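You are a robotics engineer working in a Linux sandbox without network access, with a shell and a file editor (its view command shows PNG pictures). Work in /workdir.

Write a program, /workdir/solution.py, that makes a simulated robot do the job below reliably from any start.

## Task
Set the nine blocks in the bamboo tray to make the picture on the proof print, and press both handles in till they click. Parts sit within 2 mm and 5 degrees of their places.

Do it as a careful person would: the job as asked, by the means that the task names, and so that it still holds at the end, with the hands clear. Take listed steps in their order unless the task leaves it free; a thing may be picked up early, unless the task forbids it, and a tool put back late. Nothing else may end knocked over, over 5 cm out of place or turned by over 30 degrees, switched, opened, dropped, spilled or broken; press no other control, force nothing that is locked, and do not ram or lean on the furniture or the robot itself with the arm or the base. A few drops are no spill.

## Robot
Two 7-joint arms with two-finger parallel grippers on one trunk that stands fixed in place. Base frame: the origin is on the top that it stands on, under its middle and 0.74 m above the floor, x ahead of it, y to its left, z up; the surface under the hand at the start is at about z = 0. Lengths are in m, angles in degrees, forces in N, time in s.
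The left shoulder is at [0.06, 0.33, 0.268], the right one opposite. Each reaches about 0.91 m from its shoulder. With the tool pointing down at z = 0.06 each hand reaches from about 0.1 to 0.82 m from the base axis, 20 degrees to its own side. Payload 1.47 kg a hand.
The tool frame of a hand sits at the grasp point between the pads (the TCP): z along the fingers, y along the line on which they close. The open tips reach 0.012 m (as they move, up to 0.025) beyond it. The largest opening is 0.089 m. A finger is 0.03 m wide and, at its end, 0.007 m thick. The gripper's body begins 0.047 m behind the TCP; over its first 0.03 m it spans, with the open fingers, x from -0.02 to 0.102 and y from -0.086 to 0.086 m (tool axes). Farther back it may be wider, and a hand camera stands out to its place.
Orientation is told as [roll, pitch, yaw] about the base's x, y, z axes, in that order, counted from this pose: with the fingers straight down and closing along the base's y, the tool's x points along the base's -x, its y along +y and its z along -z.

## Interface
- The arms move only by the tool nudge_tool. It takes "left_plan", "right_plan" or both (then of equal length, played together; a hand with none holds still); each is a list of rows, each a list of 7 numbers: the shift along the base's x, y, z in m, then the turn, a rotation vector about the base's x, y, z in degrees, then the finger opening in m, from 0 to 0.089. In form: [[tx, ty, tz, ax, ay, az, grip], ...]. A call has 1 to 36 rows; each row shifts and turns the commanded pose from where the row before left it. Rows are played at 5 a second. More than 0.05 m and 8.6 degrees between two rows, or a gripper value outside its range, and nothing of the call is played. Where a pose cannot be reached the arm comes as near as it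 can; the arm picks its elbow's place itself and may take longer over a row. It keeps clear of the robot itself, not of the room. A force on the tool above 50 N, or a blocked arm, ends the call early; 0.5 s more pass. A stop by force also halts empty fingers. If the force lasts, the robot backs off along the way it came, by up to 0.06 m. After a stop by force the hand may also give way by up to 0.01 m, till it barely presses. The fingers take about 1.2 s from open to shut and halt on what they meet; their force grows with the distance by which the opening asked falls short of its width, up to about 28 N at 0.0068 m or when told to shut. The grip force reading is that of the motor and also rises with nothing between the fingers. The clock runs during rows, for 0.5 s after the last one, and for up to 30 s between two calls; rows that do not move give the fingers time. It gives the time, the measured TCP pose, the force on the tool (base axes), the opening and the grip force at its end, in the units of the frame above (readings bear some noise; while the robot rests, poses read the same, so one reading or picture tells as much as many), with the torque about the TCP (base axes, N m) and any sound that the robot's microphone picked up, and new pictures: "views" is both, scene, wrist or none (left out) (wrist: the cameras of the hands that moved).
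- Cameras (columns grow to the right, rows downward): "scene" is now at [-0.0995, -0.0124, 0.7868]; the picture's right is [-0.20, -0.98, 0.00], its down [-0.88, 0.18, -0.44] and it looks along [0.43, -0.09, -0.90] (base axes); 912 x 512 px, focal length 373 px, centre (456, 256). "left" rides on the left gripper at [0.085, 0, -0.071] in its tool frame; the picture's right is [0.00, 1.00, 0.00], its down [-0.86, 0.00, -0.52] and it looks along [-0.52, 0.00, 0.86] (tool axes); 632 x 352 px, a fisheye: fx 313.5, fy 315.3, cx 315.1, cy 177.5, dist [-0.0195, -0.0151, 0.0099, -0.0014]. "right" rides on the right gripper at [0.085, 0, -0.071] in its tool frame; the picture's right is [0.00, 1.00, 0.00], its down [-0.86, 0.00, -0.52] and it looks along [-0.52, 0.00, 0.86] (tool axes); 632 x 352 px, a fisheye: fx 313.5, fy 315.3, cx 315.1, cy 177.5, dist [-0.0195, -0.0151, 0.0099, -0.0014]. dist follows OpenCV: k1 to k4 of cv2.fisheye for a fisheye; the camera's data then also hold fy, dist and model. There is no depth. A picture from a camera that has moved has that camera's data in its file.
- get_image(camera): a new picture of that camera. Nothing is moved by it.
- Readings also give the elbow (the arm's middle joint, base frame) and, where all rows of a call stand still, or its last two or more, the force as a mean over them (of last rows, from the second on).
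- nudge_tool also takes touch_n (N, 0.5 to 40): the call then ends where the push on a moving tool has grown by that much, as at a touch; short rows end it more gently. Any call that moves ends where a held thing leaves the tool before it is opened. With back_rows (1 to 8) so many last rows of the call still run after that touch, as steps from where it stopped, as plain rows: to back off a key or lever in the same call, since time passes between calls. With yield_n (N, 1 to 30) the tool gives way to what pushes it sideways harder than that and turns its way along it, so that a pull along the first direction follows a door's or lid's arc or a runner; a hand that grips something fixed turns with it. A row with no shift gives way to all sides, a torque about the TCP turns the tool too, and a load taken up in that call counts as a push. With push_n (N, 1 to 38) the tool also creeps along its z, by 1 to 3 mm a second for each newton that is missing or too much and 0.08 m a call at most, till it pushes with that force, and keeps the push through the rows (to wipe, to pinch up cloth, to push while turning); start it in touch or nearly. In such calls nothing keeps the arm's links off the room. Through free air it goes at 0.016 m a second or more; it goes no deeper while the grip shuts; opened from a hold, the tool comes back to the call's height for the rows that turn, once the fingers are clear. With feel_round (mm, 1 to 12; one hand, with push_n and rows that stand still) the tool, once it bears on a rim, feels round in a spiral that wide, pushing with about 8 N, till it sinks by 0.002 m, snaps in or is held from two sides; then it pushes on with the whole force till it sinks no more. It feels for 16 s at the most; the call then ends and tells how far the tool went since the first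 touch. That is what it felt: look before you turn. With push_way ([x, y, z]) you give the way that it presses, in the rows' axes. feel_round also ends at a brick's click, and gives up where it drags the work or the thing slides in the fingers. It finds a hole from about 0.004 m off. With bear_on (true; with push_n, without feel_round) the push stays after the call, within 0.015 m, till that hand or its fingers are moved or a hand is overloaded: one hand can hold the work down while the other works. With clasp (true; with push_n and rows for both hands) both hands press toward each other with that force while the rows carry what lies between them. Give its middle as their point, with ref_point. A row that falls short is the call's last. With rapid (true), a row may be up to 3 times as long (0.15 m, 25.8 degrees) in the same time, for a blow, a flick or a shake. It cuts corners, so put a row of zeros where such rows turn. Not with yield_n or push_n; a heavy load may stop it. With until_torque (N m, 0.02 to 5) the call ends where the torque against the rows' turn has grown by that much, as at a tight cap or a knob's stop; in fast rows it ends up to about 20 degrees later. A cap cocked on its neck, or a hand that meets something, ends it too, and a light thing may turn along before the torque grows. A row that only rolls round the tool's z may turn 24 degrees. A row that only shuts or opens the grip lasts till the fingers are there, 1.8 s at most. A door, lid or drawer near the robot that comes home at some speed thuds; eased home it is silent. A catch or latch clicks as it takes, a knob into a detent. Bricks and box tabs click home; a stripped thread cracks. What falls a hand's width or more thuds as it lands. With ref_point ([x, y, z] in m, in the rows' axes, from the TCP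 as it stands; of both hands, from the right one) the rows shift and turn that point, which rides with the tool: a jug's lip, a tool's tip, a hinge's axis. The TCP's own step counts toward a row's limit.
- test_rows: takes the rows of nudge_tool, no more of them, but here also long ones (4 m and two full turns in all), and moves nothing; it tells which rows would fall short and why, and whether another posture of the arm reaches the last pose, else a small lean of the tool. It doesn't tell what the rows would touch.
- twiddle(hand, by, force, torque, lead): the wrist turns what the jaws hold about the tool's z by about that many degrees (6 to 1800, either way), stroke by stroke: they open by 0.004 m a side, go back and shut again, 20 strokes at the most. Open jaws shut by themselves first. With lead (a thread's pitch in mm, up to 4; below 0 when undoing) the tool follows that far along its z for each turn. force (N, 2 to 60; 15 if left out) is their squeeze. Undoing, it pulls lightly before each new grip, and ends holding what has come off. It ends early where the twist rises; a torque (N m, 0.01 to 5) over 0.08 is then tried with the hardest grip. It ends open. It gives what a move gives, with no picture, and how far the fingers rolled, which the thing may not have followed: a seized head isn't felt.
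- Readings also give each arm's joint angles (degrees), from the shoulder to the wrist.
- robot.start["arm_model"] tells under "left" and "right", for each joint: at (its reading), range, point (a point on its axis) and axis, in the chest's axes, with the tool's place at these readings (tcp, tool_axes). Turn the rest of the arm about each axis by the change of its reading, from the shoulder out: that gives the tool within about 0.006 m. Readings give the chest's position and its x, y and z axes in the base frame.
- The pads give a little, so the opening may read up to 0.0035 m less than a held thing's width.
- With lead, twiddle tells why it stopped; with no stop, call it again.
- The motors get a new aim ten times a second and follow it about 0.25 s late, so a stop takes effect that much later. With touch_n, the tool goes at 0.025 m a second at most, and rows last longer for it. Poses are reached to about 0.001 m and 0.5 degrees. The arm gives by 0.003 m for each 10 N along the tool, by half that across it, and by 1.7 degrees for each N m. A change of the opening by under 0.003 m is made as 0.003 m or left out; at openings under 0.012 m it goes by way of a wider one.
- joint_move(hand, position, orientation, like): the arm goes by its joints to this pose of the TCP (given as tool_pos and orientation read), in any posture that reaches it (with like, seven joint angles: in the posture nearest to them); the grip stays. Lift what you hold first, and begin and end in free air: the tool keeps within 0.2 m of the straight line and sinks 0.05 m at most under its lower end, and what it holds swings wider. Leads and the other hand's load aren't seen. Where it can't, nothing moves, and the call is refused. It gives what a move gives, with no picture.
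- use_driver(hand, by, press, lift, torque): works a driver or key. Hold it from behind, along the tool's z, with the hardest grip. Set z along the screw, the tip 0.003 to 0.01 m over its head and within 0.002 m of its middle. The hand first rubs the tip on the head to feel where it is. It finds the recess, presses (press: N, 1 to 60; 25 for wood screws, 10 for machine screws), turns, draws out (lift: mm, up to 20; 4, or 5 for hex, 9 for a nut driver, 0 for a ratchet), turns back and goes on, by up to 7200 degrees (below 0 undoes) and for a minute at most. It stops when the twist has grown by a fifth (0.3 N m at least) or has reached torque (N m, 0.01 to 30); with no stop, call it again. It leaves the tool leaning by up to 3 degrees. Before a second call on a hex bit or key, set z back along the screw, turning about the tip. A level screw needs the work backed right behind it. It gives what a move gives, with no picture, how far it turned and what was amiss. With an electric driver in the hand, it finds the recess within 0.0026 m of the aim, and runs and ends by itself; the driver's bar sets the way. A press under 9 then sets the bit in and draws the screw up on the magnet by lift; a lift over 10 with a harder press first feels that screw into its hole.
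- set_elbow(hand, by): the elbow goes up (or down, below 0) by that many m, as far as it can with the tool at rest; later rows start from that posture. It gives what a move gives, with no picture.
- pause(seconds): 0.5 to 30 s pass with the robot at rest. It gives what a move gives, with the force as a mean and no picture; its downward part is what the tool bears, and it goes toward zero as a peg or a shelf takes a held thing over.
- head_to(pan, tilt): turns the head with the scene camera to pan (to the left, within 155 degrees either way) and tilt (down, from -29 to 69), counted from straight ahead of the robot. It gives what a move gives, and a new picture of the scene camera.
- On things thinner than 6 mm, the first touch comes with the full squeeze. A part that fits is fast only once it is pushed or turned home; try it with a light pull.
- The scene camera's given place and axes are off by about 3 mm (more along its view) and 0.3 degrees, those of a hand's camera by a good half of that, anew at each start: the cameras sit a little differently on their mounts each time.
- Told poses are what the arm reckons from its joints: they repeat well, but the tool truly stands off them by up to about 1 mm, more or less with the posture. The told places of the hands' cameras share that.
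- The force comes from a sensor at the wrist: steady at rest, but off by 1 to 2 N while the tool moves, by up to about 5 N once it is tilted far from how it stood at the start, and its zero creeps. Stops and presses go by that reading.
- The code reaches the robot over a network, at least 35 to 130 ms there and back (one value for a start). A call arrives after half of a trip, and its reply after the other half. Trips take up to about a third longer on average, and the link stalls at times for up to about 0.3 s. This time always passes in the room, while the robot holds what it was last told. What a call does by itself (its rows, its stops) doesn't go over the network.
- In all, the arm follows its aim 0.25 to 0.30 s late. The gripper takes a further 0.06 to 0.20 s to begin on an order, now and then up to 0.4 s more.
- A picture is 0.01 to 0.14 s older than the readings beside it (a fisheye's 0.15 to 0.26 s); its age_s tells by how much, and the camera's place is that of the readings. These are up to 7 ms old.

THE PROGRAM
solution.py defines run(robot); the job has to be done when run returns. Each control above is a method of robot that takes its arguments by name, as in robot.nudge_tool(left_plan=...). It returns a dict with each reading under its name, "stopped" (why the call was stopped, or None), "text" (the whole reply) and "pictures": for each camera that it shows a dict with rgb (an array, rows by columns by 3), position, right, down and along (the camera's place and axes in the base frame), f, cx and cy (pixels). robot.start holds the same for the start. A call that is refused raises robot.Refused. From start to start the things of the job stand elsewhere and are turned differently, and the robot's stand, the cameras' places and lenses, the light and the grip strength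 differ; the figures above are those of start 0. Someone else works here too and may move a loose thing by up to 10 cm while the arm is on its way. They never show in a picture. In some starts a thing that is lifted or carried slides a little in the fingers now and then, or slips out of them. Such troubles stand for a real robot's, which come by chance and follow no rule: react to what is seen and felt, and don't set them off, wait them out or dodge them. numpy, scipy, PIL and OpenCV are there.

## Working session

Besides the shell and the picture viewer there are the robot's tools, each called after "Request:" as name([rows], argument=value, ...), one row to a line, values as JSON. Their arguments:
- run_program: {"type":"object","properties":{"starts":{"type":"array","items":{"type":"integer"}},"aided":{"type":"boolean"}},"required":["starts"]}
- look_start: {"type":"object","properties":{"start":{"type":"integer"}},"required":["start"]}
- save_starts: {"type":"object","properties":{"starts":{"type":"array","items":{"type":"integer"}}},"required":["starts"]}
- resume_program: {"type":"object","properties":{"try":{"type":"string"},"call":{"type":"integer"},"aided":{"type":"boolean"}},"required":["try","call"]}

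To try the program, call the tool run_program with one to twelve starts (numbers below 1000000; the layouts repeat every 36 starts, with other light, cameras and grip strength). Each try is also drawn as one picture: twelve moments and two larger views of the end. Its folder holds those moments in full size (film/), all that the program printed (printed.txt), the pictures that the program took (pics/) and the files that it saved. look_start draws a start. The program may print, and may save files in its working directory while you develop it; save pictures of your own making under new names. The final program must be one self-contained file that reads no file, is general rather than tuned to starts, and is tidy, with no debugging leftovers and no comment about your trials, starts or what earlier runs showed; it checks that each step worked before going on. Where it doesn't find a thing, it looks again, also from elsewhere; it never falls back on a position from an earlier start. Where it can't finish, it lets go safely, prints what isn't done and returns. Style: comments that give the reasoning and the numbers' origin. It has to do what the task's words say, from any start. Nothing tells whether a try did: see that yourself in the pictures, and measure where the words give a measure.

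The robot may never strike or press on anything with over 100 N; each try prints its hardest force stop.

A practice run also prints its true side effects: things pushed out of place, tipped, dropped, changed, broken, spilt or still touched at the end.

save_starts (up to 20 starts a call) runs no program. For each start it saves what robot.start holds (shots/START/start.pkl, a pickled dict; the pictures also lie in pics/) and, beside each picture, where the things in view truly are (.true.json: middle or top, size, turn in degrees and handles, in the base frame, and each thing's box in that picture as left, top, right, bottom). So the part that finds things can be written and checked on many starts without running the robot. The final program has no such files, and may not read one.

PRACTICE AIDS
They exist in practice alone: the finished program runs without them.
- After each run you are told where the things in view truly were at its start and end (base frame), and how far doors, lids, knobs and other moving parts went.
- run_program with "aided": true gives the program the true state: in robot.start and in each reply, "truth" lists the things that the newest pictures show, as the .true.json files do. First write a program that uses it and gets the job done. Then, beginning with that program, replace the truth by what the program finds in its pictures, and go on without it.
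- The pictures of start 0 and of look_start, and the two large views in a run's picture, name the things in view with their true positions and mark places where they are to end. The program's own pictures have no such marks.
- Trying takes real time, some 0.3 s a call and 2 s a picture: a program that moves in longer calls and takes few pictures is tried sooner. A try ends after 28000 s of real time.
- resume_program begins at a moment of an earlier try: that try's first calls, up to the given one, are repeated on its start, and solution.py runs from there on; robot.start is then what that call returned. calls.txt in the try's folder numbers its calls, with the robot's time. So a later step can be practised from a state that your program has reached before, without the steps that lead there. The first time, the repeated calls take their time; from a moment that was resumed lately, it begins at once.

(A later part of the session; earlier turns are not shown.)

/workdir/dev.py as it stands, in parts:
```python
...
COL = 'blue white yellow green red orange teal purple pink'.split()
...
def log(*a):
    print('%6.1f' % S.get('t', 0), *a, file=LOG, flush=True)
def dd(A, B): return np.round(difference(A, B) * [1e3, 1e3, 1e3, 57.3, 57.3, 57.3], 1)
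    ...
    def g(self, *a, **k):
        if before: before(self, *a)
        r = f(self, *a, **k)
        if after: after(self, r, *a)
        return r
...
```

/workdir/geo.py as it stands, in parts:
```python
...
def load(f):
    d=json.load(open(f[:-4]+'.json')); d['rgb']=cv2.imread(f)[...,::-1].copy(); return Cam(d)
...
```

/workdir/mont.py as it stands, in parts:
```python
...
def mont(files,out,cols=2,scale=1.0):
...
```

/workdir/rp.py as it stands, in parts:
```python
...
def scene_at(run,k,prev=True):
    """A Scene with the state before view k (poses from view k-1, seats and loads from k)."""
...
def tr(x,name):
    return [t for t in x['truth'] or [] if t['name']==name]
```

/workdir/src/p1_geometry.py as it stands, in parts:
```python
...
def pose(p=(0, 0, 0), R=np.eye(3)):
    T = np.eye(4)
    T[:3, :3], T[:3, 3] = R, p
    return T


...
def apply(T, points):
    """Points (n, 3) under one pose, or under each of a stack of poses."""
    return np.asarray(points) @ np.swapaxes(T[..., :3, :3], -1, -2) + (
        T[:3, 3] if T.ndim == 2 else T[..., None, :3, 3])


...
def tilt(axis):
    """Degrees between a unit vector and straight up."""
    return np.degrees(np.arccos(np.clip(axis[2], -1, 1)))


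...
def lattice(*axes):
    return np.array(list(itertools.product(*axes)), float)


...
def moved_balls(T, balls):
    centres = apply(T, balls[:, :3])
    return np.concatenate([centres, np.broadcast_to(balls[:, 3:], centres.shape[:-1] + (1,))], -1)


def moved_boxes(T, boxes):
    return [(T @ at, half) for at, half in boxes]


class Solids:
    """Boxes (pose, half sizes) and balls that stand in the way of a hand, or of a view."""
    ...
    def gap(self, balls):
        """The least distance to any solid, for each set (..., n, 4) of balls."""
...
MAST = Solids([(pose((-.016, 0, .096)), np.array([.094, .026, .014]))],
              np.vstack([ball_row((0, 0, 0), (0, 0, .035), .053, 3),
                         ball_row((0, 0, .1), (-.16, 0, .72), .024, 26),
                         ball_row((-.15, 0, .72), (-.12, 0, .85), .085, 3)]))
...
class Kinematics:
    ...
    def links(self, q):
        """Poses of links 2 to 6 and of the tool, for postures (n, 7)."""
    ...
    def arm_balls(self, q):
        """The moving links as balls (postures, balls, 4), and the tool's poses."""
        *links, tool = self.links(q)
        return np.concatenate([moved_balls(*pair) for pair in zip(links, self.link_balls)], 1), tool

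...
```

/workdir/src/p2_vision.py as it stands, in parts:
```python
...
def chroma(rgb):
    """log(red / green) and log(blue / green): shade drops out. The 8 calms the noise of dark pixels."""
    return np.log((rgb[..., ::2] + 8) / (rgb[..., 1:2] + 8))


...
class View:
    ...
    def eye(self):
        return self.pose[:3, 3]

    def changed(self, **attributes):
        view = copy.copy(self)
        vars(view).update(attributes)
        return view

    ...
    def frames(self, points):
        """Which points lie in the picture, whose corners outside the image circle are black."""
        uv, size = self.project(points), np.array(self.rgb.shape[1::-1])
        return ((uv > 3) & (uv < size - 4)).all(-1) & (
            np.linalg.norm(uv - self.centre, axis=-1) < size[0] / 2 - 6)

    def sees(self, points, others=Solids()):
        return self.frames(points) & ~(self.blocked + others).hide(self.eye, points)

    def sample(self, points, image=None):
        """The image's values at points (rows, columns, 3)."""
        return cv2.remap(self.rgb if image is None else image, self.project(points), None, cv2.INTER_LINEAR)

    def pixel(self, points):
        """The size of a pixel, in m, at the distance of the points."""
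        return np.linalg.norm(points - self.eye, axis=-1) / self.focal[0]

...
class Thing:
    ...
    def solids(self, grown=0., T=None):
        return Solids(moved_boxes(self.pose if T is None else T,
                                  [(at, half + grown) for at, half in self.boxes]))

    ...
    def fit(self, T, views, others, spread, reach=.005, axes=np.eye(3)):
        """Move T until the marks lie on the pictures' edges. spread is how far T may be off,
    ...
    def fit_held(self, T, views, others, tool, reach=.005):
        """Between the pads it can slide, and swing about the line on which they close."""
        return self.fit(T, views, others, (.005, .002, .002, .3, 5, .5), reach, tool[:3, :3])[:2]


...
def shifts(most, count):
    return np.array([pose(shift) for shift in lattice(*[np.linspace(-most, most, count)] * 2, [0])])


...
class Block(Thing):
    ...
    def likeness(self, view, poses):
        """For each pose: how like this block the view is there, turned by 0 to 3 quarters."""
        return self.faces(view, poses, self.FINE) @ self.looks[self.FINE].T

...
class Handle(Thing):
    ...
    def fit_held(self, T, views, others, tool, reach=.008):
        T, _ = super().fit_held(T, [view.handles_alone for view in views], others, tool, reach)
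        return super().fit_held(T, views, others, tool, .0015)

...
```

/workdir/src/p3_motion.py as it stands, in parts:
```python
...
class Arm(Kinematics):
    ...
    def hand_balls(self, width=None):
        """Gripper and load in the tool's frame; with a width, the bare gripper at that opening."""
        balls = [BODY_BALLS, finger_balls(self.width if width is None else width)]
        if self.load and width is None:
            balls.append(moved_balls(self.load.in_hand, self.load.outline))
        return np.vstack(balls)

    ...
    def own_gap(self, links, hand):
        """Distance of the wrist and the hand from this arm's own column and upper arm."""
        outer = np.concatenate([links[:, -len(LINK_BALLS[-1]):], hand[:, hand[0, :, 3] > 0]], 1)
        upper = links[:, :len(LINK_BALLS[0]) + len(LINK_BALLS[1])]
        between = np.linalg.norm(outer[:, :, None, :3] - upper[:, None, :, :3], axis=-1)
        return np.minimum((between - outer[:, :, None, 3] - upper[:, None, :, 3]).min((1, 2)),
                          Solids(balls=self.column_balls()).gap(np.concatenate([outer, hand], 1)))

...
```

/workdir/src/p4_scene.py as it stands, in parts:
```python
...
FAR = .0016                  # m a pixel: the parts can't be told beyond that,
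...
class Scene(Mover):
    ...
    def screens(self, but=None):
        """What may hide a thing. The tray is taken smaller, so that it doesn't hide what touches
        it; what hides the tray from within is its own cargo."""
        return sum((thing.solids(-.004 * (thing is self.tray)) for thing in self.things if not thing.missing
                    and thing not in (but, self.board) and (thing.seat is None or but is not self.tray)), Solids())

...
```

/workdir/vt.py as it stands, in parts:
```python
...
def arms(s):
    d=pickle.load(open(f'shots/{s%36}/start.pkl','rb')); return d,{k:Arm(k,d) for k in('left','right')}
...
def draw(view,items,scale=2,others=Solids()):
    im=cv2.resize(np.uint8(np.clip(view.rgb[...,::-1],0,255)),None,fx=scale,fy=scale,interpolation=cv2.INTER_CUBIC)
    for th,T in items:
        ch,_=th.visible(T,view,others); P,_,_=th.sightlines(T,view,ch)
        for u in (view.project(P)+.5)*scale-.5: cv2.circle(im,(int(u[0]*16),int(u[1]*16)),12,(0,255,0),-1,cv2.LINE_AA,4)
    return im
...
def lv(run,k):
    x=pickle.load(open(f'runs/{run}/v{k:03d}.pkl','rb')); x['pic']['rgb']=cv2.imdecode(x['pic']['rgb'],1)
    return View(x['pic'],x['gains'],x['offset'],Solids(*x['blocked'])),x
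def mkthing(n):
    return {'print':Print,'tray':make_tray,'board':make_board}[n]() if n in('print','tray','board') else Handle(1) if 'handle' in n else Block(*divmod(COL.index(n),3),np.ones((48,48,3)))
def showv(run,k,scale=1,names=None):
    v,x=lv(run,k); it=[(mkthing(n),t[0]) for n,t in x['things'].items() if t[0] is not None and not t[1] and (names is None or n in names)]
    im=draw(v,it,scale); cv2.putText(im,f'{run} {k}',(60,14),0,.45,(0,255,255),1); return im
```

View /workdir/tmp/a.jpg

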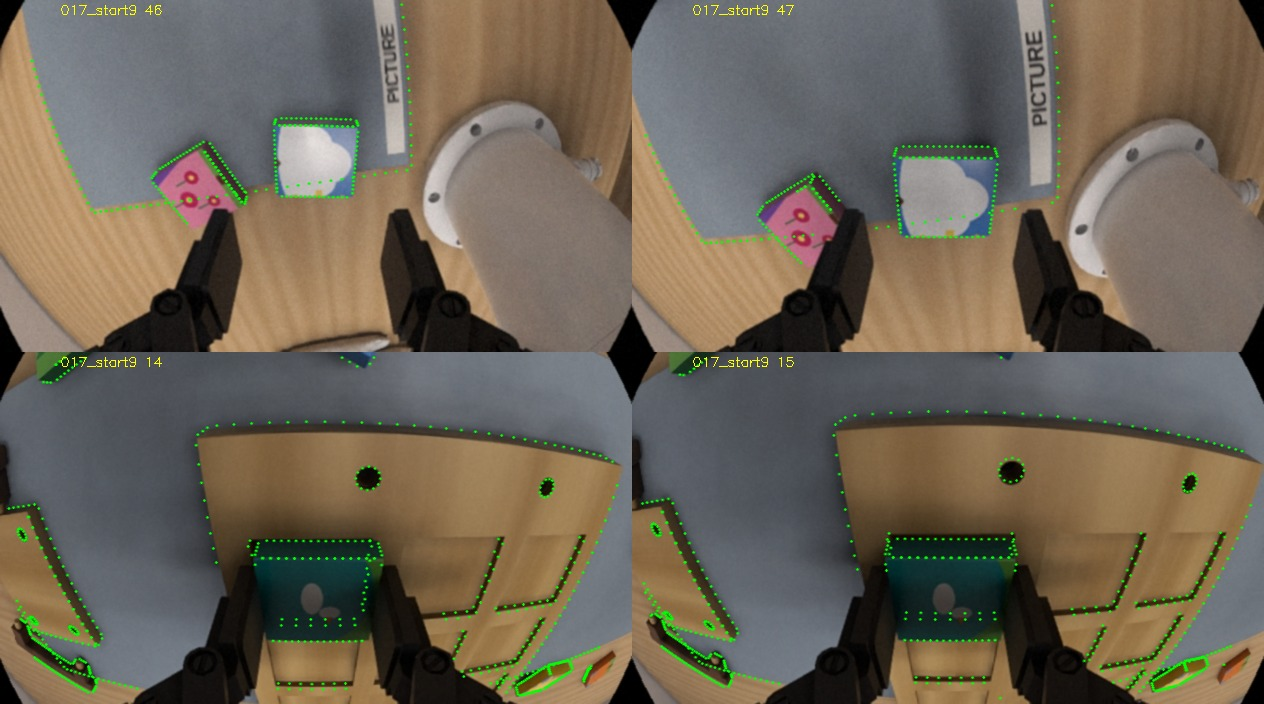

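```bash
cd /workdir; export OMP_NUM_THREADS=1; grep -n -B12 'could not get at' runs/017_start13/log.txt | head -30 | cut -c1-200; grep -B1 'not seen in the fingers' runs/017_start*/log.txt | cut -c1-160; grep -n 'green' runs/017_start9/log.txt | cut -c1-210 | head -20
```

```text
249- 788.6   in hand change [ 2.2 -0.  -2.2  0.   2.6 -0. ] err -4.4 0.9 2.4 yaw -0.4 tilt 1 tray (0.3127 0.1001 0.0268 y-90.5 t0.1)
250- 788.6   OFF [ 0.27  0.19 -0.9   0.05 -2.67 -0.08] height 0.0
251- 794.5   touch z 0.0526 off [-0.3  0.3 -2.2  0.1  0.1  0.2] F [-0.6 -0.3 -0.8] True
252- 798.5 view 90 call 599 left eye [0.226 0.041 0.149] 0.4s
253- 798.5   SEAT orange err -2.9 0.1 -0.1 yaw -0.6 tilt 0
254- 800.5 == PICK teal
255- 806.3 view 91 call 604 left eye [0.161 0.162 0.172] 0.4s
256- 809.1 view 92 call 607 left eye [0.156 0.163 0.143] 0.3s
257- 816.5 view 93 call 612 left eye [0.235 0.079 0.181] 0.2s
258- 822.1 view 94 call 616 left eye [0.161 0.163 0.171] 0.5s
259- 826.4 view 95 call 620 left eye [0.142 0.163 0.165] 0.4s
260- 832.6 view 96 call 624 left eye [0.236 0.078 0.18 ] 0.8s LOST teal
261: 832.6   TROUBLE the hands could not get at the block in row 3, column 1
--
297- 972.4   OFF [-0.03  0.21  0.4   0.48  0.28  0.19] height 0.0
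298- 978.2   touch z 0.0518 off [-0.1  0.3 -3.6 -0.3 -0.1 -0.2] F [-1.2 -0.1 -0.5] True
299- 982.3 view 113 call 726 left eye [0.253 0.124 0.153] 0.1s
300- 982.3   SEAT pink err 0.2 2.2 -0.6 yaw 0.0 tilt 0
301- 983.8 == PICK teal
302- 989.2 view 114 call 731 left eye [0.162 0.164 0.17 ] 0.2s
303- 991.8 view 115 call 734 left eye [0.154 0.162 0.141] 0.2s
304- 998.4 view 116 call 739 left eye [0.239 0.245 0.178] 0.6s LOST tray
305-1004.3 view 117 call 743 left eye [0.159 0.166 0.17 ] 0.2s found tray(0.3136 0.1027 0.0269 y-90.0 t0.1)err -1.4 2.7 -0.1 yaw 0.0 tilt 0
306-1007.8 view 118 call 747 left eye [0.143 0.163 0.166] 0.2s
307-1010.4 view 119 call 750 left eye [0.149 0.164 0.142] 0.2s
308-1017.3 view 120 call 755 left eye [0.238 0.246 0.178] 0.6s LOST tray
309:1017.3   TROUBLE the hands could not get at the block in row 3, column 1
--
331-1101.5   touch z 0.0563 off [ 0.2 -0.2  1.1  0.2  0.   0.3] F [-1.1 -0.1 -0.3] True
332-1102.6 view 130 call 816 left eye [0.293 0.039 0.127] 0.2s
runs/017_start0/log.txt-1091.9 view 118 call 758 left eye [0.365 0.059 0.149] 0.0s
runs/017_start0/log.txt:1091.9   TROUBLE the handle 2 is not seen in the fingers
--
runs/017_start13/log.txt- 531.0 view 60 call 401 left eye [0.292 0.043 0.184] 0.2s
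runs/017_start13/log.txt: 531.0   TROUBLE the block in row 1, column 3 is not seen in the fingers
--
runs/017_start13/log.txt- 674.6 view 76 call 496 left eye [0.29  0.043 0.183] 0.2s
runs/017_start13/log.txt: 674.6   TROUBLE the block in row 1, column 3 is not seen in the fingers
--
runs/017_start13/log.txt- 860.3 view 100 call 644 left eye [0.291 0.039 0.184] 0.3s
runs/017_start13/log.txt: 860.3   TROUBLE the block in row 1, column 3 is not seen in the fingers
5:  36.1 view 4 call 14 right eye [ 0.386 -0.237  0.325] 3.8s found board(0.2611 -0.3360 0.0210 y-89.9 t0.0) found green(0.1185 -0.2302 0.0129 y102.9 t14.3)err 1.5 0.8 0.9 yaw -0.1 tilt 15 found teal(0.4032 -0.
33: 123.9 == PICK green
36: 135.7   close_on right green (0.1180 -0.2304 0.0124 y102.8 t14.1) err 1.0 0.6 0.4 yaw -0.2 tilt 15 cost 136 yaw 180 lean 12 at [-0.    -0.013  0.024] open 0.060
132: 449.8 == PICK green
135: 462.6   close_on left green (0.1173 -0.2304 0.0125 y102.5 t14.0) err 0.3 0.6 0.5 yaw -0.5 tilt 15 cost 136 yaw 180 lean 12 at [-0.    -0.013  0.024] open 0.060
276:1055.5 == PICK green
280:1081.3   close_on right green (0.1166 -0.2317 0.0128 y102.5 t14.7) err -0.4 -0.7 0.8 yaw 0.5 tilt 15 cost 192 yaw -0 lean 24 at [-0.    -0.01   0.025] open 0.060
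283:1092.8   SET ASIDE green
301:1192.8 view 157 call 812 right eye [ 0.162 -0.011  0.184] 2.2s LOST tray MOVED 15 yellow(0.2092 0.1130 0.0295 y150.8 t0.7)err 0.2 -1.0 0.5 yaw -0.2 tilt 0 MOVED 6 green(0.2093 0.2317 0.0172 y-58.9 t0.6)err 
479:1982.6 == PICK green
482:1998.4   close_on left green (0.2091 0.2333 0.0171 y-59.4 t0.6) err 0.1 0.3 0.1 yaw -0.4 tilt 0 cost 0 yaw -0 lean 0 at [0.    0.    0.022] open 0.060
908:3512.2 == PICK green
1257:4915.9 == PICK green
1275:5006.9 == PICK green
1488:5865.4 == PICK green
1506:5955.7 == PICK green
```

```bash
cd /workdir; export OMP_NUM_THREADS=1; sed -n 482,486p runs/017_start9/log.txt | cut -c1-200; cat > tmp/m.py <<'E'
import sys; sys.path.insert(0,'/workdir')
from rp import *
def sv(run,k,scale=1):
    v,x=lv(run,k); it=[(mkthing(n),t[0]) for n,t in x['things'].items() if t[0] is not None and n not in('print','board')]
    im=draw(v,it,scale); cv2.putText(im,f'{run} {k}',(60,14),0,.45,(0,255,255),1); return im
mont([sv(*a) for a in [('017_start13',91),('017_start13',92),('017_start13',93),('017_start13',96),('017_start13',60),('017_start0',117),('017_start0',118),('017_start9',248),('017_start13',454)]],'tmp/a.jpg',3)
E
python3 tmp/m.py; ls runs/017_start9/film
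```

```text
1998.4   close_on left green (0.2091 0.2333 0.0171 y-59.4 t0.6) err 0.1 0.3 0.1 yaw -0.4 tilt 0 cost 0 yaw -0 lean 0 at [0.    0.    0.022] open 0.060
2007.2   TROUBLE joint_move was refused: it found no way there; nothing moved
2007.2   REFUSED 1340 joint_move joint_move was refused: it found no way there; nothing moved {'position': array([ 0.381, -0.034,  0.182]), 'orientation': array([  37.02 ,  -23.639, -125.433]), 'like'
2014.3   TROUBLE the left arm came out in another posture
2014.3   TROUBLE joint_move was refused: it found no way there; nothing moved
00_0s.png
01_112s.png
02_286s.png
03_676s.png
04_1037s.png
05_1571s.png
06_2151s.png
07_2786s.png
08_3424s.png
09_4209s.png
10_5175s.png
11_6051s.png
```

View /workdir/tmp/a.jpg

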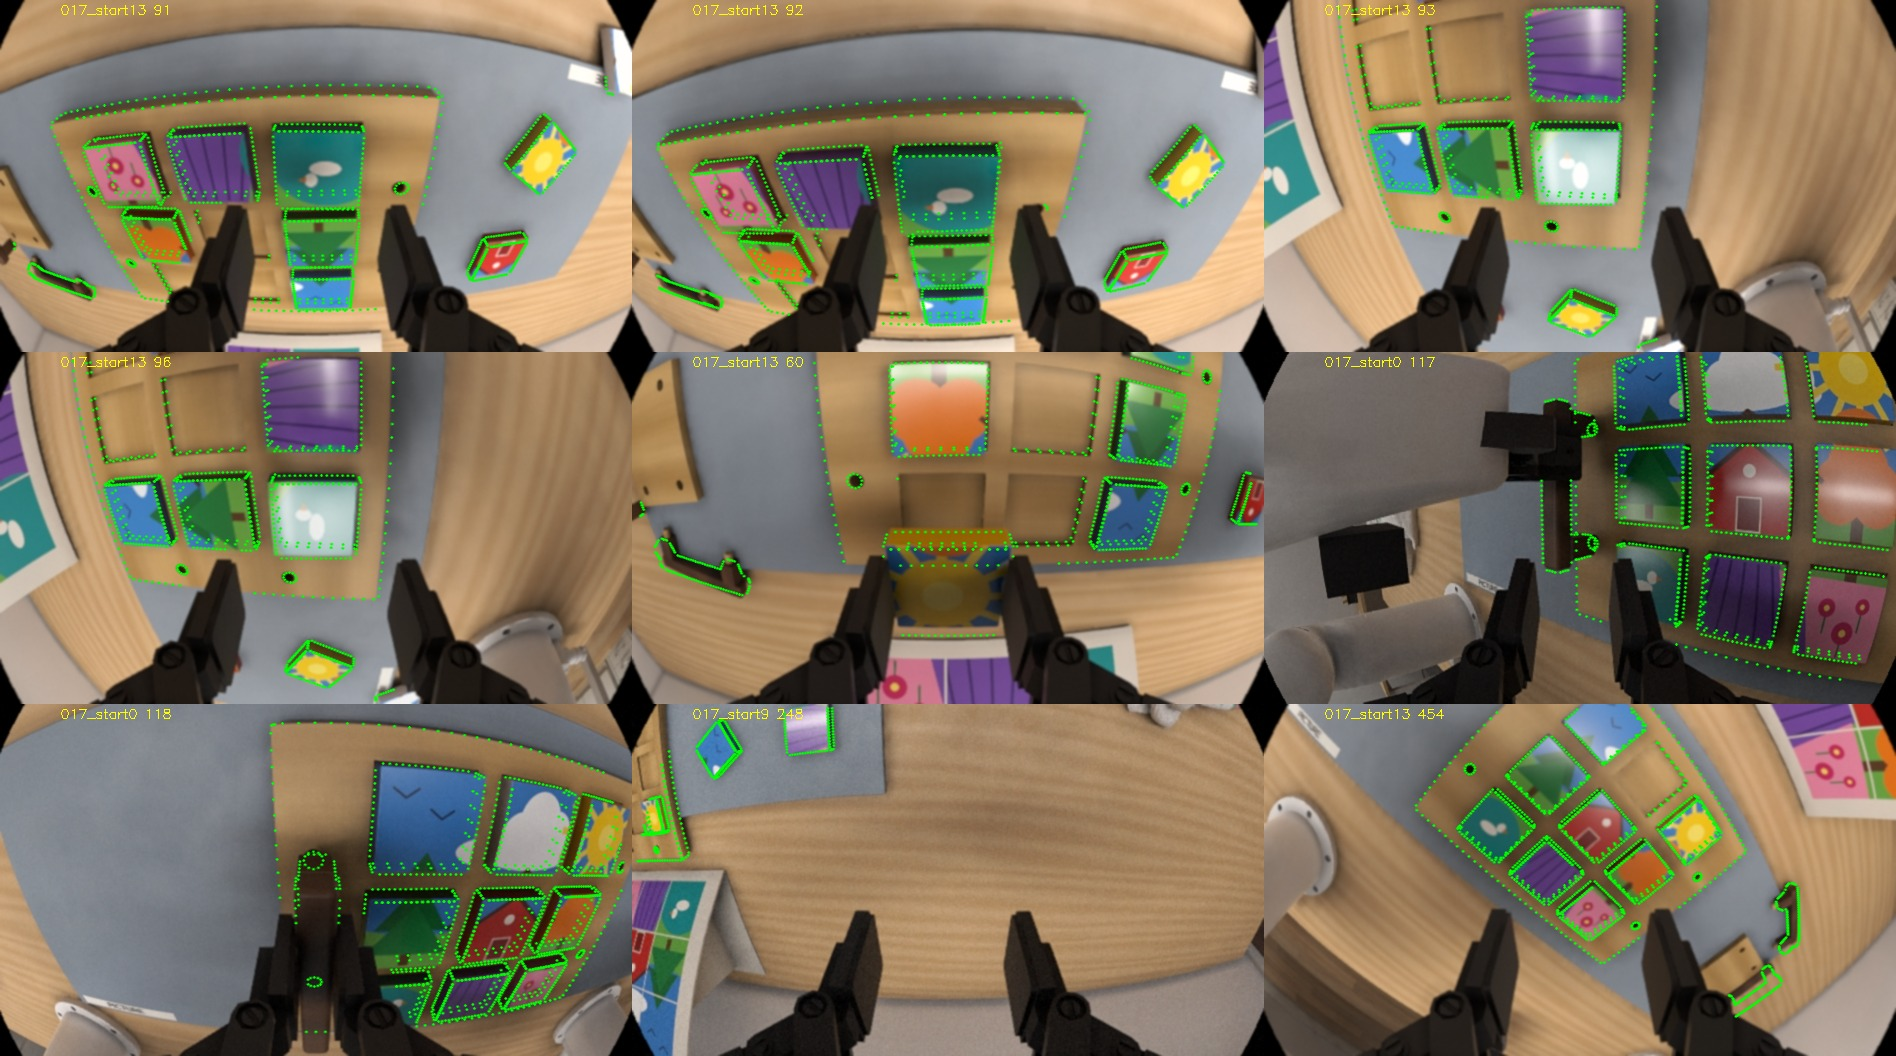

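```bash
cd /workdir; export OMP_NUM_THREADS=1; cp -r src src_ctx4; cat > tmp/t1.py <<'E'
import sys; sys.path.insert(0,'/workdir')
from rp import *
run=sys.argv[1]; n=len(glob.glob(f'runs/{run}/v*.pkl')); n=min(n,int(sys.argv[2]))
out=[]
T0=None
for k in range(4,n):
    s,v,x,N=scene_at(run,k); t=s.tray; g=tr(x,'bamboo tray')
    if t.pose is None or not g: continue
    if v.pixel(t.pose[:3,3])>FAR or not v.frames(apply(t.pose,t.outline[:,:3])).any(): continue
    T0=t.pose if T0 is None else T0
    oth=s.screens(t)
    T1,s1,sh=t.fit(T0,[v],oth,(.02,.02,.0005,.3,.3,5),.004)
    T2,s2,sh=t.fit(T1,[v],oth,(.01,.01,.002,1.2,1.2,3),.003)
    at, half = t.boxes[-1]
    points = apply(T2 @ at, lattice(*[np.linspace(-.9, .9, 15)] * 2, [1]) * half)
    points = points[v.sees(points, oth + Solids(moved_boxes(T2, t.cargo)))]
    col=np.mean(np.abs(chroma(v.sample(points[None]))[..., 1] - t.blue) < .2) if len(points) else -1
    e=(T2[:3,3]-g[0]['centre']-.008*Z)*1e3
    out.append((k,x['side']=='left',v.eye[2],sh,s1,s2,col,len(points),*e,tilt(T2[:3,2])))
    if s2>.65 and sh>.1: T0=T2
o=np.array(out); np.save(f'tmp/tray_{run}.npy',o)
np.set_printoptions(precision=2,linewidth=200)
for lo,hi in((0,.05),(.05,.1),(.1,.2),(.2,.3),(.3,.5),(.5,1.1)):
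    m=(o[:,3]>=lo)&(o[:,3]<hi)
    if m.any(): print(run,lo,hi,m.sum(),'s2 pct',np.percentile(o[m,5],[0,5,25,50]),'col',np.percentile(o[m,6],[0,5,50]),'|e| 50/95/100',np.percentile(np.abs(o[m,8:11]),[50,95,100],axis=0).ravel(),'tilt',np.percentile(o[m,11],[50,100]))
print(o[(o[:,5]<.68)&(o[:,3]>.2)][:12])
E
(python3 tmp/t1.py 017_start0 200; python3 tmp/t1.py 017_start13 260) > tmp/o1.txt & python3 tmp/t1.py 017_start9 330; wait; cat tmp/o1.txt
```

```text
017_start9 0 0.05 10 s2 pct [0. 0. 0. 0.] col [-1. -1.  0.] |e| 50/95/100 [1.25 0.86 0.61 2.79 1.94 1.73 3.32 2.15 2.07] tilt [0.7  1.17]
017_start9 0.05 0.1 12 s2 pct [0.84 0.84 0.93 0.97] col [1. 1. 1.] |e| 50/95/100 [0.79 0.57 1.04 2.23 2.61 2.18 2.88 3.82 2.2 ] tilt [0.64 1.53]
017_start9 0.1 0.2 16 s2 pct [0.61 0.65 0.81 0.86] col [0.93 0.98 1.  ] |e| 50/95/100 [0.76 1.04 0.93 2.76 2.14 2.24 2.76 2.66 3.97] tilt [0.59 1.63]
017_start9 0.2 0.3 20 s2 pct [0.71 0.8  0.81 0.84] col [0.81 0.84 0.98] |e| 50/95/100 [1.12 0.69 0.84 2.94 1.8  2.48 3.28 1.98 4.69] tilt [0.67 1.74]
017_start9 0.3 0.5 68 s2 pct [0.65 0.75 0.84 0.89] col [0.92 0.94 0.99] |e| 50/95/100 [0.62 0.62 0.98 2.31 1.85 1.93 3.6  2.76 4.38] tilt [0.72 1.43]
017_start9 0.5 1.1 137 s2 pct [0.68 0.74 0.8  0.85] col [0.89 0.92 0.99] |e| 50/95/100 [0.72 0.53 0.92 1.72 1.68 1.82 2.66 2.7  2.91] tilt [0.72 1.54]
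[[89.    1.    0.3   0.36  0.5   0.65  1.   86.    0.15 -1.46 -2.    0.78]]
017_start0 0 0.05 1 s2 pct [0. 0. 0. 0.] col [-1. -1. -1.] |e| 50/95/100 [1.15 3.25 0.74 1.15 3.25 0.74 1.15 3.25 0.74] tilt [0.27 0.27]
017_start0 0.05 0.1 2 s2 pct [0.86 0.87 0.88 0.9 ] col [1. 1. 1.] |e| 50/95/100 [0.6  0.68 0.71 0.68 0.77 0.73 0.69 0.78 0.73] tilt [0.09 0.14]
017_start0 0.1 0.2 9 s2 pct [0.69 0.74 0.82 0.84] col [0.89 0.89 0.92] |e| 50/95/100 [0.9  1.47 0.85 4.43 2.99 1.1  6.61 3.25 1.14] tilt [0.11 1.36]
017_start0 0.2 0.3 7 s2 pct [0.79 0.82 0.88 0.9 ] col [0.92 0.93 1.  ] |e| 50/95/100 [0.59 0.68 0.71 1.34 1.13 1.8  1.54 1.15 2.14] tilt [0.26 0.57]
017_start0 0.3 0.5 37 s2 pct [0.59 0.76 0.82 0.92] col [0.89 0.92 1.  ] |e| 50/95/100 [0.61 0.62 0.88 2.2  1.44 1.3  3.78 4.91 1.45] tilt [0.18 0.51]
017_start0 0.5 1.1 60 s2 pct [0.42 0.7  0.85 0.93] col [0.75 0.9  1.  ] |e| 50/95/100 [0.6  0.61 0.83 1.9  1.18 1.6  8.15 2.09 2.09] tilt [0.16 0.6 ]
[[ 27.     0.     0.19   0.74   0.3    0.42   1.   134.     7.48  -0.23  -0.77   0.5 ]
 [ 28.     0.     0.3    0.74   0.38   0.42   0.99 157.     5.71  -0.53  -0.19   0.45]
 [ 29.     0.     0.18   0.7    0.41   0.46   0.91 138.     8.15   0.85  -0.34   0.6 ]
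 [ 53.     1.     0.18   0.39   0.59   0.59   0.92  78.     3.78  -0.37  -0.53   0.21]]
017_start13 0 0.05 7 s2 pct [0.   0.19 0.69 0.88] col [-1.  -0.4  1. ] |e| 50/95/100 [0.75 1.11 1.13 1.95 2.71 1.47 2.26 3.05 1.49] tilt [0.33 0.39]
017_start13 0.05 0.1 4 s2 pct [0.7  0.73 0.84 0.89] col [-1.  -0.7  1. ] |e| 50/95/100 [0.57 1.12 1.65 1.95 3.05 1.71 2.18 3.26 1.71] tilt [0.19 0.46]
017_start13 0.1 0.2 3 s2 pct [0.95 0.95 0.96 0.97] col [1. 1. 1.] |e| 50/95/100 [0.39 2.77 1.17 2.53 3.82 1.24 2.76 3.94 1.24] tilt [0.49 0.52]
017_start13 0.2 0.3 29 s2 pct [0.74 0.77 0.8  0.94] col [0.88 0.97 1.  ] |e| 50/95/100 [0.23 1.58 1.5  0.83 2.44 2.61 4.67 3.44 3.63] tilt [0.19 0.69]
017_start13 0.3 0.5 89 s2 pct [0.35 0.79 0.86 0.9 ] col [0.91 0.96 1.  ] |e| 50/95/100 [0.28 1.08 1.51 1.22 3.05 1.84 2.82 3.9  4.56] tilt [0.13 0.76]
017_start13 0.5 1.1 120 s2 pct [0.68 0.78 0.81 0.82] col [0.87 0.95 1.  ] |e| 50/95/100 [0.45 0.86 1.67 1.14 1.78 2.03 1.57 3.5  2.33] tilt [0.13 0.68]
[[100.     1.     0.18   0.5    0.3    0.35   0.95 105.    -0.17  -2.    -2.25   0.76]]
```

```bash
cd /workdir; export OMP_NUM_THREADS=1; cat > tmp/t2.py <<'E'
import sys; sys.path.insert(0,'/workdir')
from rp import *
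for run,n in (('017_start0',132),('017_start13',260),('017_start9',330)):
    res=[]
    for k in range(4,n):
        x=pickle.load(open(f'runs/{run}/v{k:03d}.pkl','rb'))
        if not any(t[2] is not None and nm in COL for nm,t in x['things'].items()): continue
        s,v,x,N=scene_at(run,k)
        nm,t=[(nm,t) for nm,t in N.items() if t.in_hand is not None][0]
        T,sup=t.fit_held(t.pose,[v],s.screens(t),x['tool'])
        res.append((sup,k,nm,t.likeness(v,T[None])[0,0],dd(t.pose,T),v.eye[2]))
    res.sort(key=lambda r:r[0]); print(run,len(res),np.percentile([r[0] for r in res],[5,25,50]),np.percentile([r[3] for r in res],[0,5,25,50]))
    for r in res[:7]: print('  %.2f %d %s like %.2f'%r[:4],r[4],'%.3f'%r[5])
E
python3 tmp/t2.py
```

```text
017_start0 40 [0.615 0.727 0.777] [0.698 0.715 0.792 0.858]
  0.58 106 purple like 0.70 [ 0.8 -0.2  0.8  0.1 -1.2  0.1] 0.186
  0.59 95 purple like 0.70 [-1.   0.7 -0.3  0.1 -0.8  0. ] 0.181
  0.62 27 blue like 0.73 [ 1.6  0.4 -0.7 -0.  -2.4  0. ] 0.186
  0.64 107 purple like 0.73 [-1.6  1.1 -1.8  0.   2.2  0. ] 0.124
  0.65 96 purple like 0.72 [-0.5  1.3 -1.1 -0.   2.4 -0.1] 0.122
  0.65 63 red like 0.89 [-0.5 -0.2 -0.9  0.   3.3  0. ] 0.182
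  0.65 54 purple like 0.83 [-0.6  1.3  1.8  1.1 -0.1 -0.3] 0.126
017_start13 90 [0.506 0.705 0.739] [0.486 0.729 0.87  0.931]
  0.25 100 yellow like 0.49 [ 0.7  0.3  1.1  0.  -1.8 -0. ] 0.184
  0.36 60 yellow like 0.64 [ 0.4 -0.2  0.8 -0.  -5.3  0.1] 0.184
  0.38 76 yellow like 0.67 [ 0.2  0.3  0.6 -0.  -5.7  0. ] 0.183
  0.48 145 yellow like 0.78 [ 0.   0.3  1.1  0.  -4.1 -0.2] 0.184
  0.51 152 yellow like 0.82 [ 0.3  0.6  1.   0.1 -3.  -0.1] 0.185
  0.51 128 yellow like 0.79 [ 0.5  0.3  1.  -0.  -4.5 -0.1] 0.184
  0.58 28 blue like 0.69 [ 1.9  0.1 -0.3  0.  -0.4 -0.1] 0.184
017_start9 58 [0.633 0.699 0.749] [0.715 0.747 0.815 0.834]
  0.49 192 red like 0.94 [-0.7 -0.9 -1.8 -1.6  0.1 -0. ] 0.201
  0.62 168 red like 0.94 [-0.5 -0.7 -1.3  0.6  0.1  0.3] 0.183
  0.62 296 red like 0.90 [-2.8  0.3 -2.1  0.1  4.5 -0.1] 0.186
  0.63 56 purple like 0.75 [-0.3  0.8 -1.1  0.1  1.6  0.1] 0.185
  0.65 41 red like 0.94 [ 0.1  0.1 -0.1 -1.5  0.   0.1] 0.183
  0.66 323 purple like 0.87 [-1.   0.7  1.1  0.3 -0.  -0.1] 0.125
  0.68 197 yellow like 0.83 [-0.1 -0.2  0.3  0.3 -0.  -0. ] 0.126
```

```bash
cd /workdir; export OMP_NUM_THREADS=1; cat > tmp/t3.py <<'E'
import sys; sys.path.insert(0,'/workdir')
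from rp import *
ims=[]
for k in (100,60,128):
    s,v,x,N=scene_at('017_start13',k); t=N['yellow']
    T,sup=t.fit_held(t.pose,[v],s.screens(t),x['tool'])
    g=tr(x,'yellow picture block')[0]; print(g, T[:3,3], t.likeness(v,T[None]))
    L=t.likeness(v,T@shifts(.006,13)); i=np.unravel_index(L.argmax(),L.shape); print(L.max(),i, shifts(.006,13)[i[0]][:2,3])
    v2=v.changed(rgb=v.rgb*1.8)
    ims.append(draw(v2,[(t,T)],4)[650:1200,900:1650])
    v,x=lv('017_start13',k-1); ims.append(draw(v,[(t,x['things']['yellow'][0])],4)[450:1000,900:1650])
mont(ims,'tmp/a.jpg',2)
E
python3 tmp/t3.py; grep -n 'close_on left yellow' runs/017_start13/log.txt | cut -c1-200 | head -5
```

```text
{'name': 'yellow picture block', 'centre': [0.375, 0.04, 0.086], 'size': [0.046, 0.046, 0.012], 'yaw': -90.0, 'tilt': 4, 'foot_top_z': [0.078, 0.094]} [0.375 0.04  0.092] [[0.486 0.457 0.476 0.502]]
0.71037096 (np.int64(79), np.int64(0)) [ 0.    -0.005]
{'name': 'yellow picture block', 'centre': [0.376, 0.043, 0.086], 'size': [0.046, 0.046, 0.012], 'yaw': -90.0, 'tilt': 2, 'foot_top_z': [0.079, 0.093]} [0.375 0.043 0.092] [[0.636 0.497 0.498 0.537]]
0.7139263 (np.int64(82), np.int64(0)) [ 0.    -0.002]
{'name': 'yellow picture block', 'centre': [0.374, 0.041, 0.091], 'size': [0.046, 0.046, 0.012], 'yaw': -90.0, 'tilt': 1, 'foot_top_z': [0.084, 0.097]} [0.373 0.042 0.092] [[0.786 0.494 0.532 0.638]]
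0.8189232 (np.int64(83), np.int64(0)) [ 0.    -0.001]
169: 515.8   close_on left yellow (0.3573 0.4650 0.0133 y-72.4 t15.7) err -1.7 0.0 0.3 yaw -0.4 tilt 15 cost 0 yaw 180 lean 0 at [0.    0.    0.022] open 0.060
203: 660.8   close_on left yellow (0.3586 0.3837 0.0172 y0.1 t0.2) err 0.6 -1.3 0.2 yaw 0.1 tilt 0 cost 0 yaw 180 lean 0 at [0.    0.    0.022] open 0.060
266: 847.0   close_on left yellow (0.2570 0.3230 0.0175 y-120.2 t1.9) err -2.0 1.0 0.5 yaw -0.2 tilt 0 cost 0 yaw 180 lean 0 at [0.    0.    0.022] open 0.060
324:1074.4   close_on left yellow (0.2623 0.3168 0.0174 y-61.8 t0.4) err -1.7 -1.2 0.4 yaw 0.2 tilt 0 cost 0 yaw 180 lean 0 at [0.    0.    0.022] open 0.060
358:1216.9   close_on left yellow (0.2583 0.3231 0.0169 y-59.3 t0.5) err -1.7 -0.9 -0.1 yaw -0.3 tilt 0 cost 0 yaw 180 lean 0 at [0.    0.    0.022] open 0.060
```

View /workdir/tmp/a.jpg

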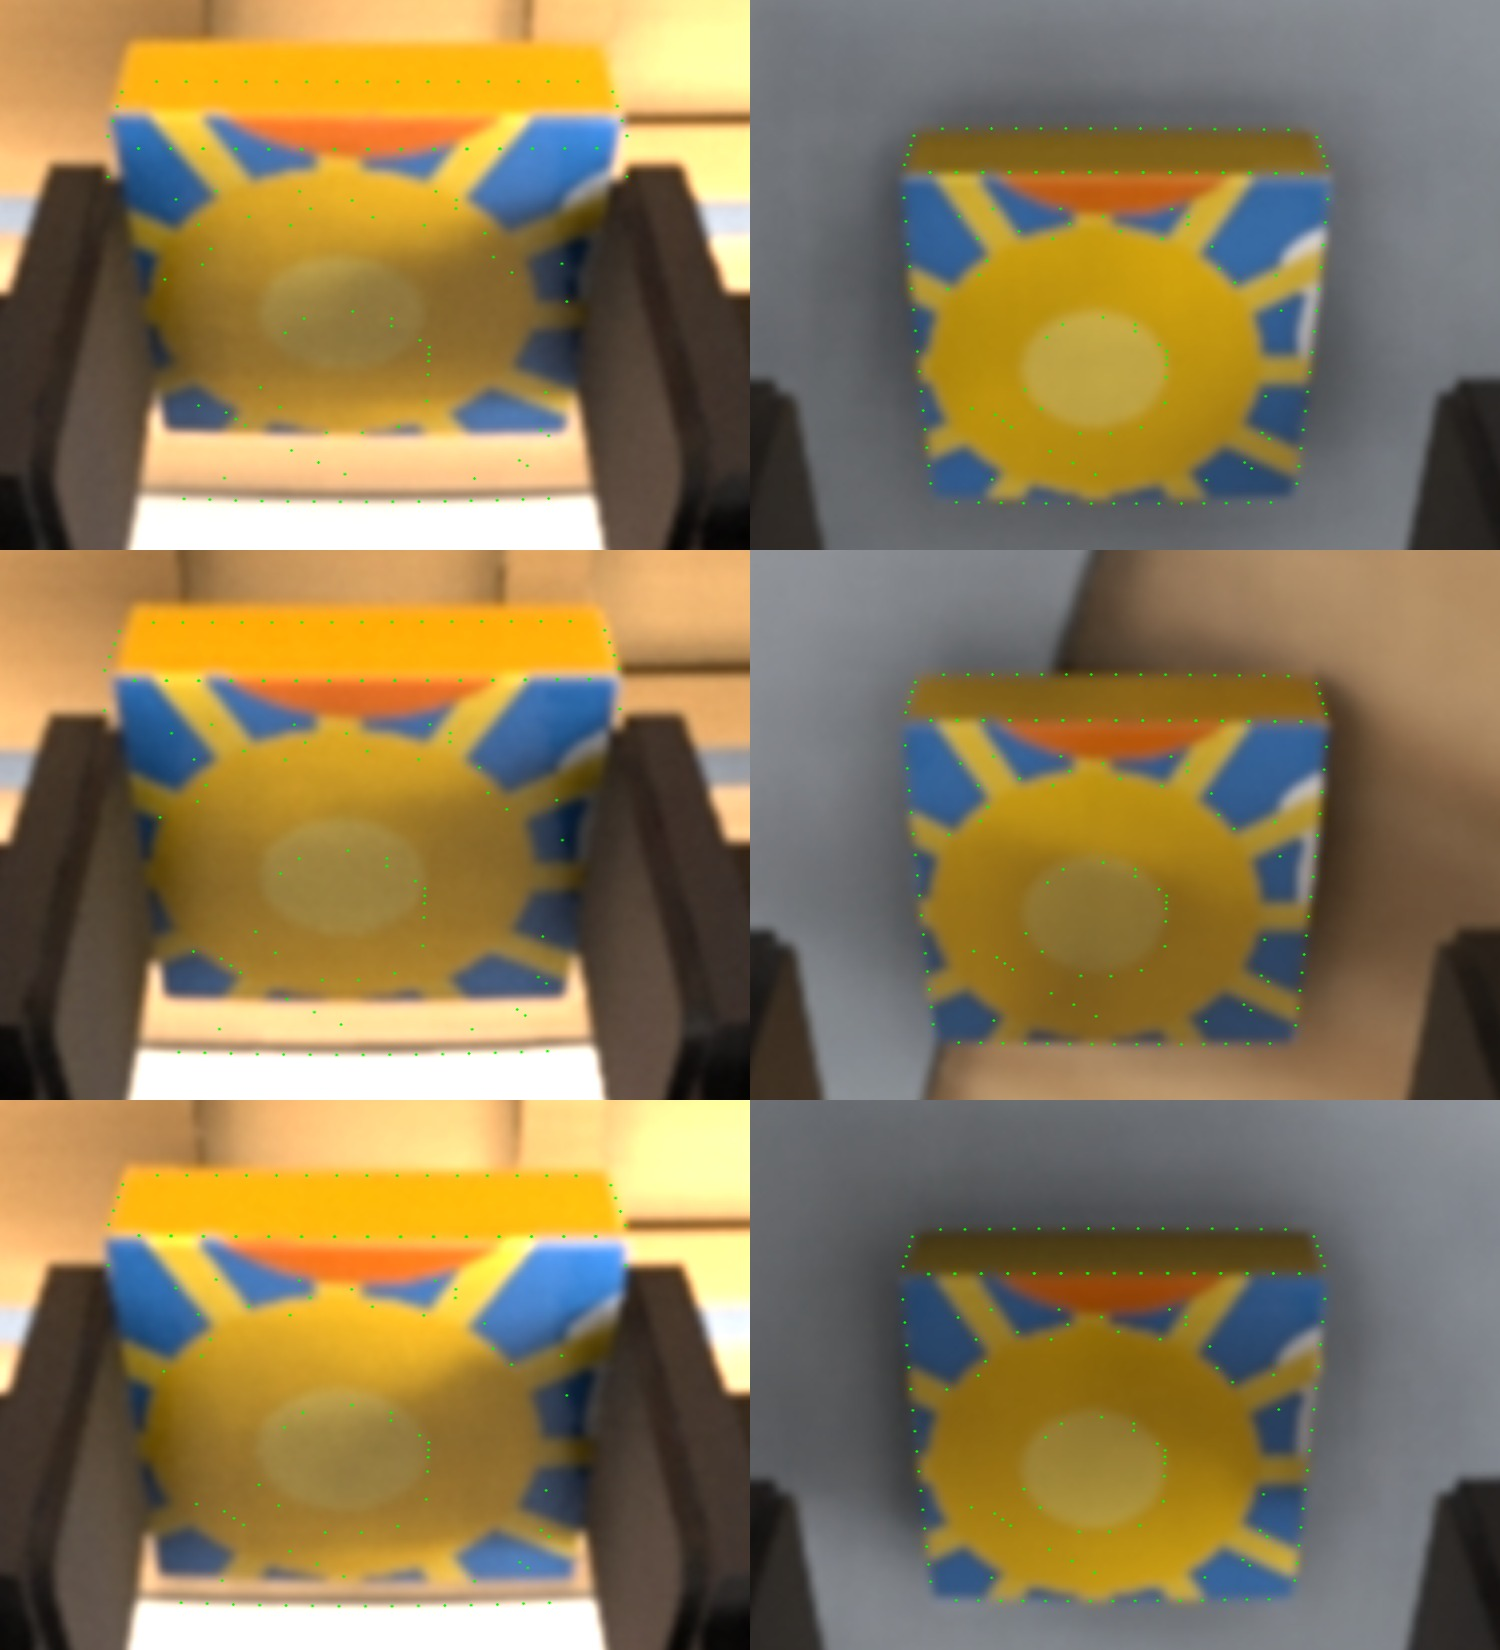

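```bash
cd /workdir; export OMP_NUM_THREADS=1; cat > tmp/t4.py <<'E'
import sys; sys.path.insert(0,'/workdir')
from rp import *
for run in ('017_start0','017_start13','017_start9'):
    n=len(glob.glob(f'runs/{run}/v*.pkl')); prev=None; out=[]
    for k in range(4,n):
        x=pickle.load(open(f'runs/{run}/v{k:03d}.pkl','rb'))
        held=[(nm,t) for nm,t in x['things'].items() if t[2] is not None and nm in COL]
        if held and not prev:
            nm,t=held[0]; g=tr(x,nm+' picture block')
            if g: e=(np.array(g[0]['centre'])-t[0][:3,3])*1e3@x['tool'][:3,:3]; out.append('%s(%.0f,%.0f,t%d)'%(nm[:3],e[0],e[2],g[0]['tilt']))
        prev=held
    print(run,' '.join(out))
E
python3 tmp/t4.py; for s in 0 13 9; do grep -E 'close_on|slipped|SET ASIDE|SEAT ' runs/017_start$s/log.txt | awk '/close_on/{t=$1; n=$4; a=$3} /slipped/{printf "%s:%s +%.0fs; ", a, n, $1-t}'; echo; grep -c close_on runs/017_start$s/log.txt; done
```

```text
017_start0 tea(1,1,t1) gre(1,0,t1) blu(-2,4,t2) ora(-1,3,t1) whi(2,-1,t0) yel(-1,5,t1) pur(-2,2,t1) blu(0,1,t1) red(1,2,t2) pur(-1,1,t1) pur(0,1,t1) pur(-1,1,t1) pur(-1,1,t1) pur(1,0,t1) pur(-1,2,t1) pur(-0,1,t1) pin(-0,2,t1) pur(1,-1,t1)
017_start13 gre(-2,1,t0) tea(2,3,t3) blu(-2,0,t1) ora(-3,1,t1) pur(-3,1,t1) pin(-1,3,t1) red(-2,1,t0) yel(-2,5,t2) red(-2,-0,t1) yel(-1,3,t1) pin(-2,0,t1) ora(-1,0,t0) yel(-1,5,t4) red(-4,2,t2) pin(-3,0,t0) red(-3,-0,t1) yel(-1,0,t1) red(-3,1,t1) yel(-1,0,t1) yel(-2,-0,t0) red(-1,-0,t1) whi(-2,-0,t1) whi(-3,4,t3) whi(-2,-0,t1) whi(-3,4,t0) whi(-2,0,t1) red(-2,0,t2) red(-3,-0,t1) whi(-3,0,t1) red(-2,0,t1) whi(-2,1,t0) red(-2,1,t2) whi(-2,-0,t1) red(-3,0,t2) whi(-3,1,t1) red(-2,0,t2) whi(-2,-0,t1) red(-3,1,t2) whi(-3,1,t1) red(-3,1,t3) whi(-3,-0,t1) whi(-3,1,t1) red(-1,0,t2) red(-3,1,t1) whi(-1,1,t1) red(-2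,0,t1) whi(-3,1,t1) red(-2,1,t2) whi(-3,0,t2) whi(-3,0,t1) red(-3,-0,t1) red(-3,-0,t1) whi(-2,4,t2) red(-2,1,t1) whi(-2,1,t1) whi(-2,1,t1) red(-4,1,t4) red(-4,0,t2) whi(-4,1,t1) tea(-1,-1,t1) red(-2,3,t4) whi(-2,0,t1)
017_start9 tea(0,0,t1) blu(-1,0,t1) yel(-1,3,t2) pur(0,1,t0) red(-1,0,t2) pin(-2,1,t2) pur(-1,2,t3) yel(-1,1,t1) ora(-2,-0,t1) pin(-2,0,t0) gre(-1,2,t1) pur(-0,0,t1) blu(-1,1,t1) yel(-1,1,t1) red(-2,1,t2) ora(-2,-0,t1) whi(-1,-1,t1) pur(-2,2,t0) red(-1,2,t7) yel(-0,2,t1) blu(0,1,t1) yel(-2,0,t1) red(-1,5,t1) whi(-1,1,t0) pur(-2,1,t2) pur(-3,1,t0) whi(1,3,t1) ora(-1,1,t0) ora(-2,2,t1) yel(-0,-2,t0) ora(-1,1,t1) yel(-1,2,t1) whi(-1,1,t0) red(-0,0,t2) blu(1,1,t0) blu(-1,1,t1) pur(-1,0,t1) ora(-2,3,t1) yel(-2,2,t1) whi(-1,1,t1) red(-1,0,t1) ora(-1,1,t1) yel(-2,2,t1) red(-1,0,t2) whi(1,-5,t2) blu(-2,1,t1) blu(-2,-0,t1) red(-2,0,t1) whi(-2,-1,t1) blu(-1,0,t0) red(-1,1,t2) whi(-1,-0,t0) blu(-1,-0,t1) red(-1,0,t1) red(-1,2,t3) whi(-2,0,t3) blu(-1,0,t1) blu(-1,1,t1) whi(-2,1,t1) blu(-1,-1,t1) whi(-1,0,t1) blu(-0,1,t1) whi(-3,0,t3) blu(-0,1,t1) whi(-3,2,t3) whi(-2,2,t0) red(-2,2,t2) red(-2,1,t2) whi(-3,1,t3) whi(-2,1,t2) red(-2,1,t1) whi(-1,1,t1) red(1,1,t1)
right:blue +36s; right:red +9s; left:pink +20s; left:purple +20s; left:purple +20s; left:purple +29s; right:handle +8s; 
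26
left:orange +6s; left:teal +6s; left:yellow +18s; left:red +15s; left:white +6s; left:red +25s; left:white +23s; 
66
left:orange +8s; right:purple +17s; right:red +11s; left:green +23s; right:yellow +24s; left:white +8s; left:white +11s; left:white +6s; 
83
```

```bash
cd /workdir; export OMP_NUM_THREADS=1; cat > tmp/t5.py <<'E'
import sys,re; sys.path.insert(0,'/workdir')
from rp import *
np.set_printoptions(precision=0,linewidth=200)
d,A=arms(0)
for run in sorted(glob.glob('runs/01[0-7]_*/log.txt')):
    for l in open(run):
        if 'REFUSED' in l and 'like' in l:
            f=lambda s:np.array([float(a) for a in re.findall(r'-?[\d.]+',s)])
            pos=f(re.search(r"position': array\((.*?)\)",l)[1]); like=f(re.search(r"like': array\((.*?)\)",l)[1]); qs=[f(a) for a in re.findall(r'\[(.*?)\]',l.split('from')[-1])]
            side=min(A,key=lambda s:np.linalg.norm(A[s].links(like)[-1][0,:3,3]-pos)); a=A[side]; q0=qs[side=='right']
            path=np.linspace(q0,like,12); L,T=a.arm_balls(path); hand=moved_balls(T,a.hand_balls(.046))
            o=A['left' if side=='right' else 'right']; os_=o.solids(qs[side=='left'])
            print(run[5:16],side[0],q0,like,'own %.0f mast %.0f other %.0f tilt %.0f'%(1e3*a.own_gap(L,hand).min(),1e3*min(MAST.gap(L).min(),MAST.gap(hand).min()),1e3*min(os_.gap(L).min(),os_.gap(hand).min()),tilt(-T[-1,:3,2])))
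E
python3 tmp/t5.py
```

```text
Traceback (most recent call last):
  File "/workdir/tmp/t5.py", line 11, in <module>
    path=np.linspace(q0,like,12); L,T=a.arm_balls(path); hand=moved_balls(T,a.hand_balls(.046))
ValueError: operands could not be broadcast together with shapes (7,) (3,) 
```

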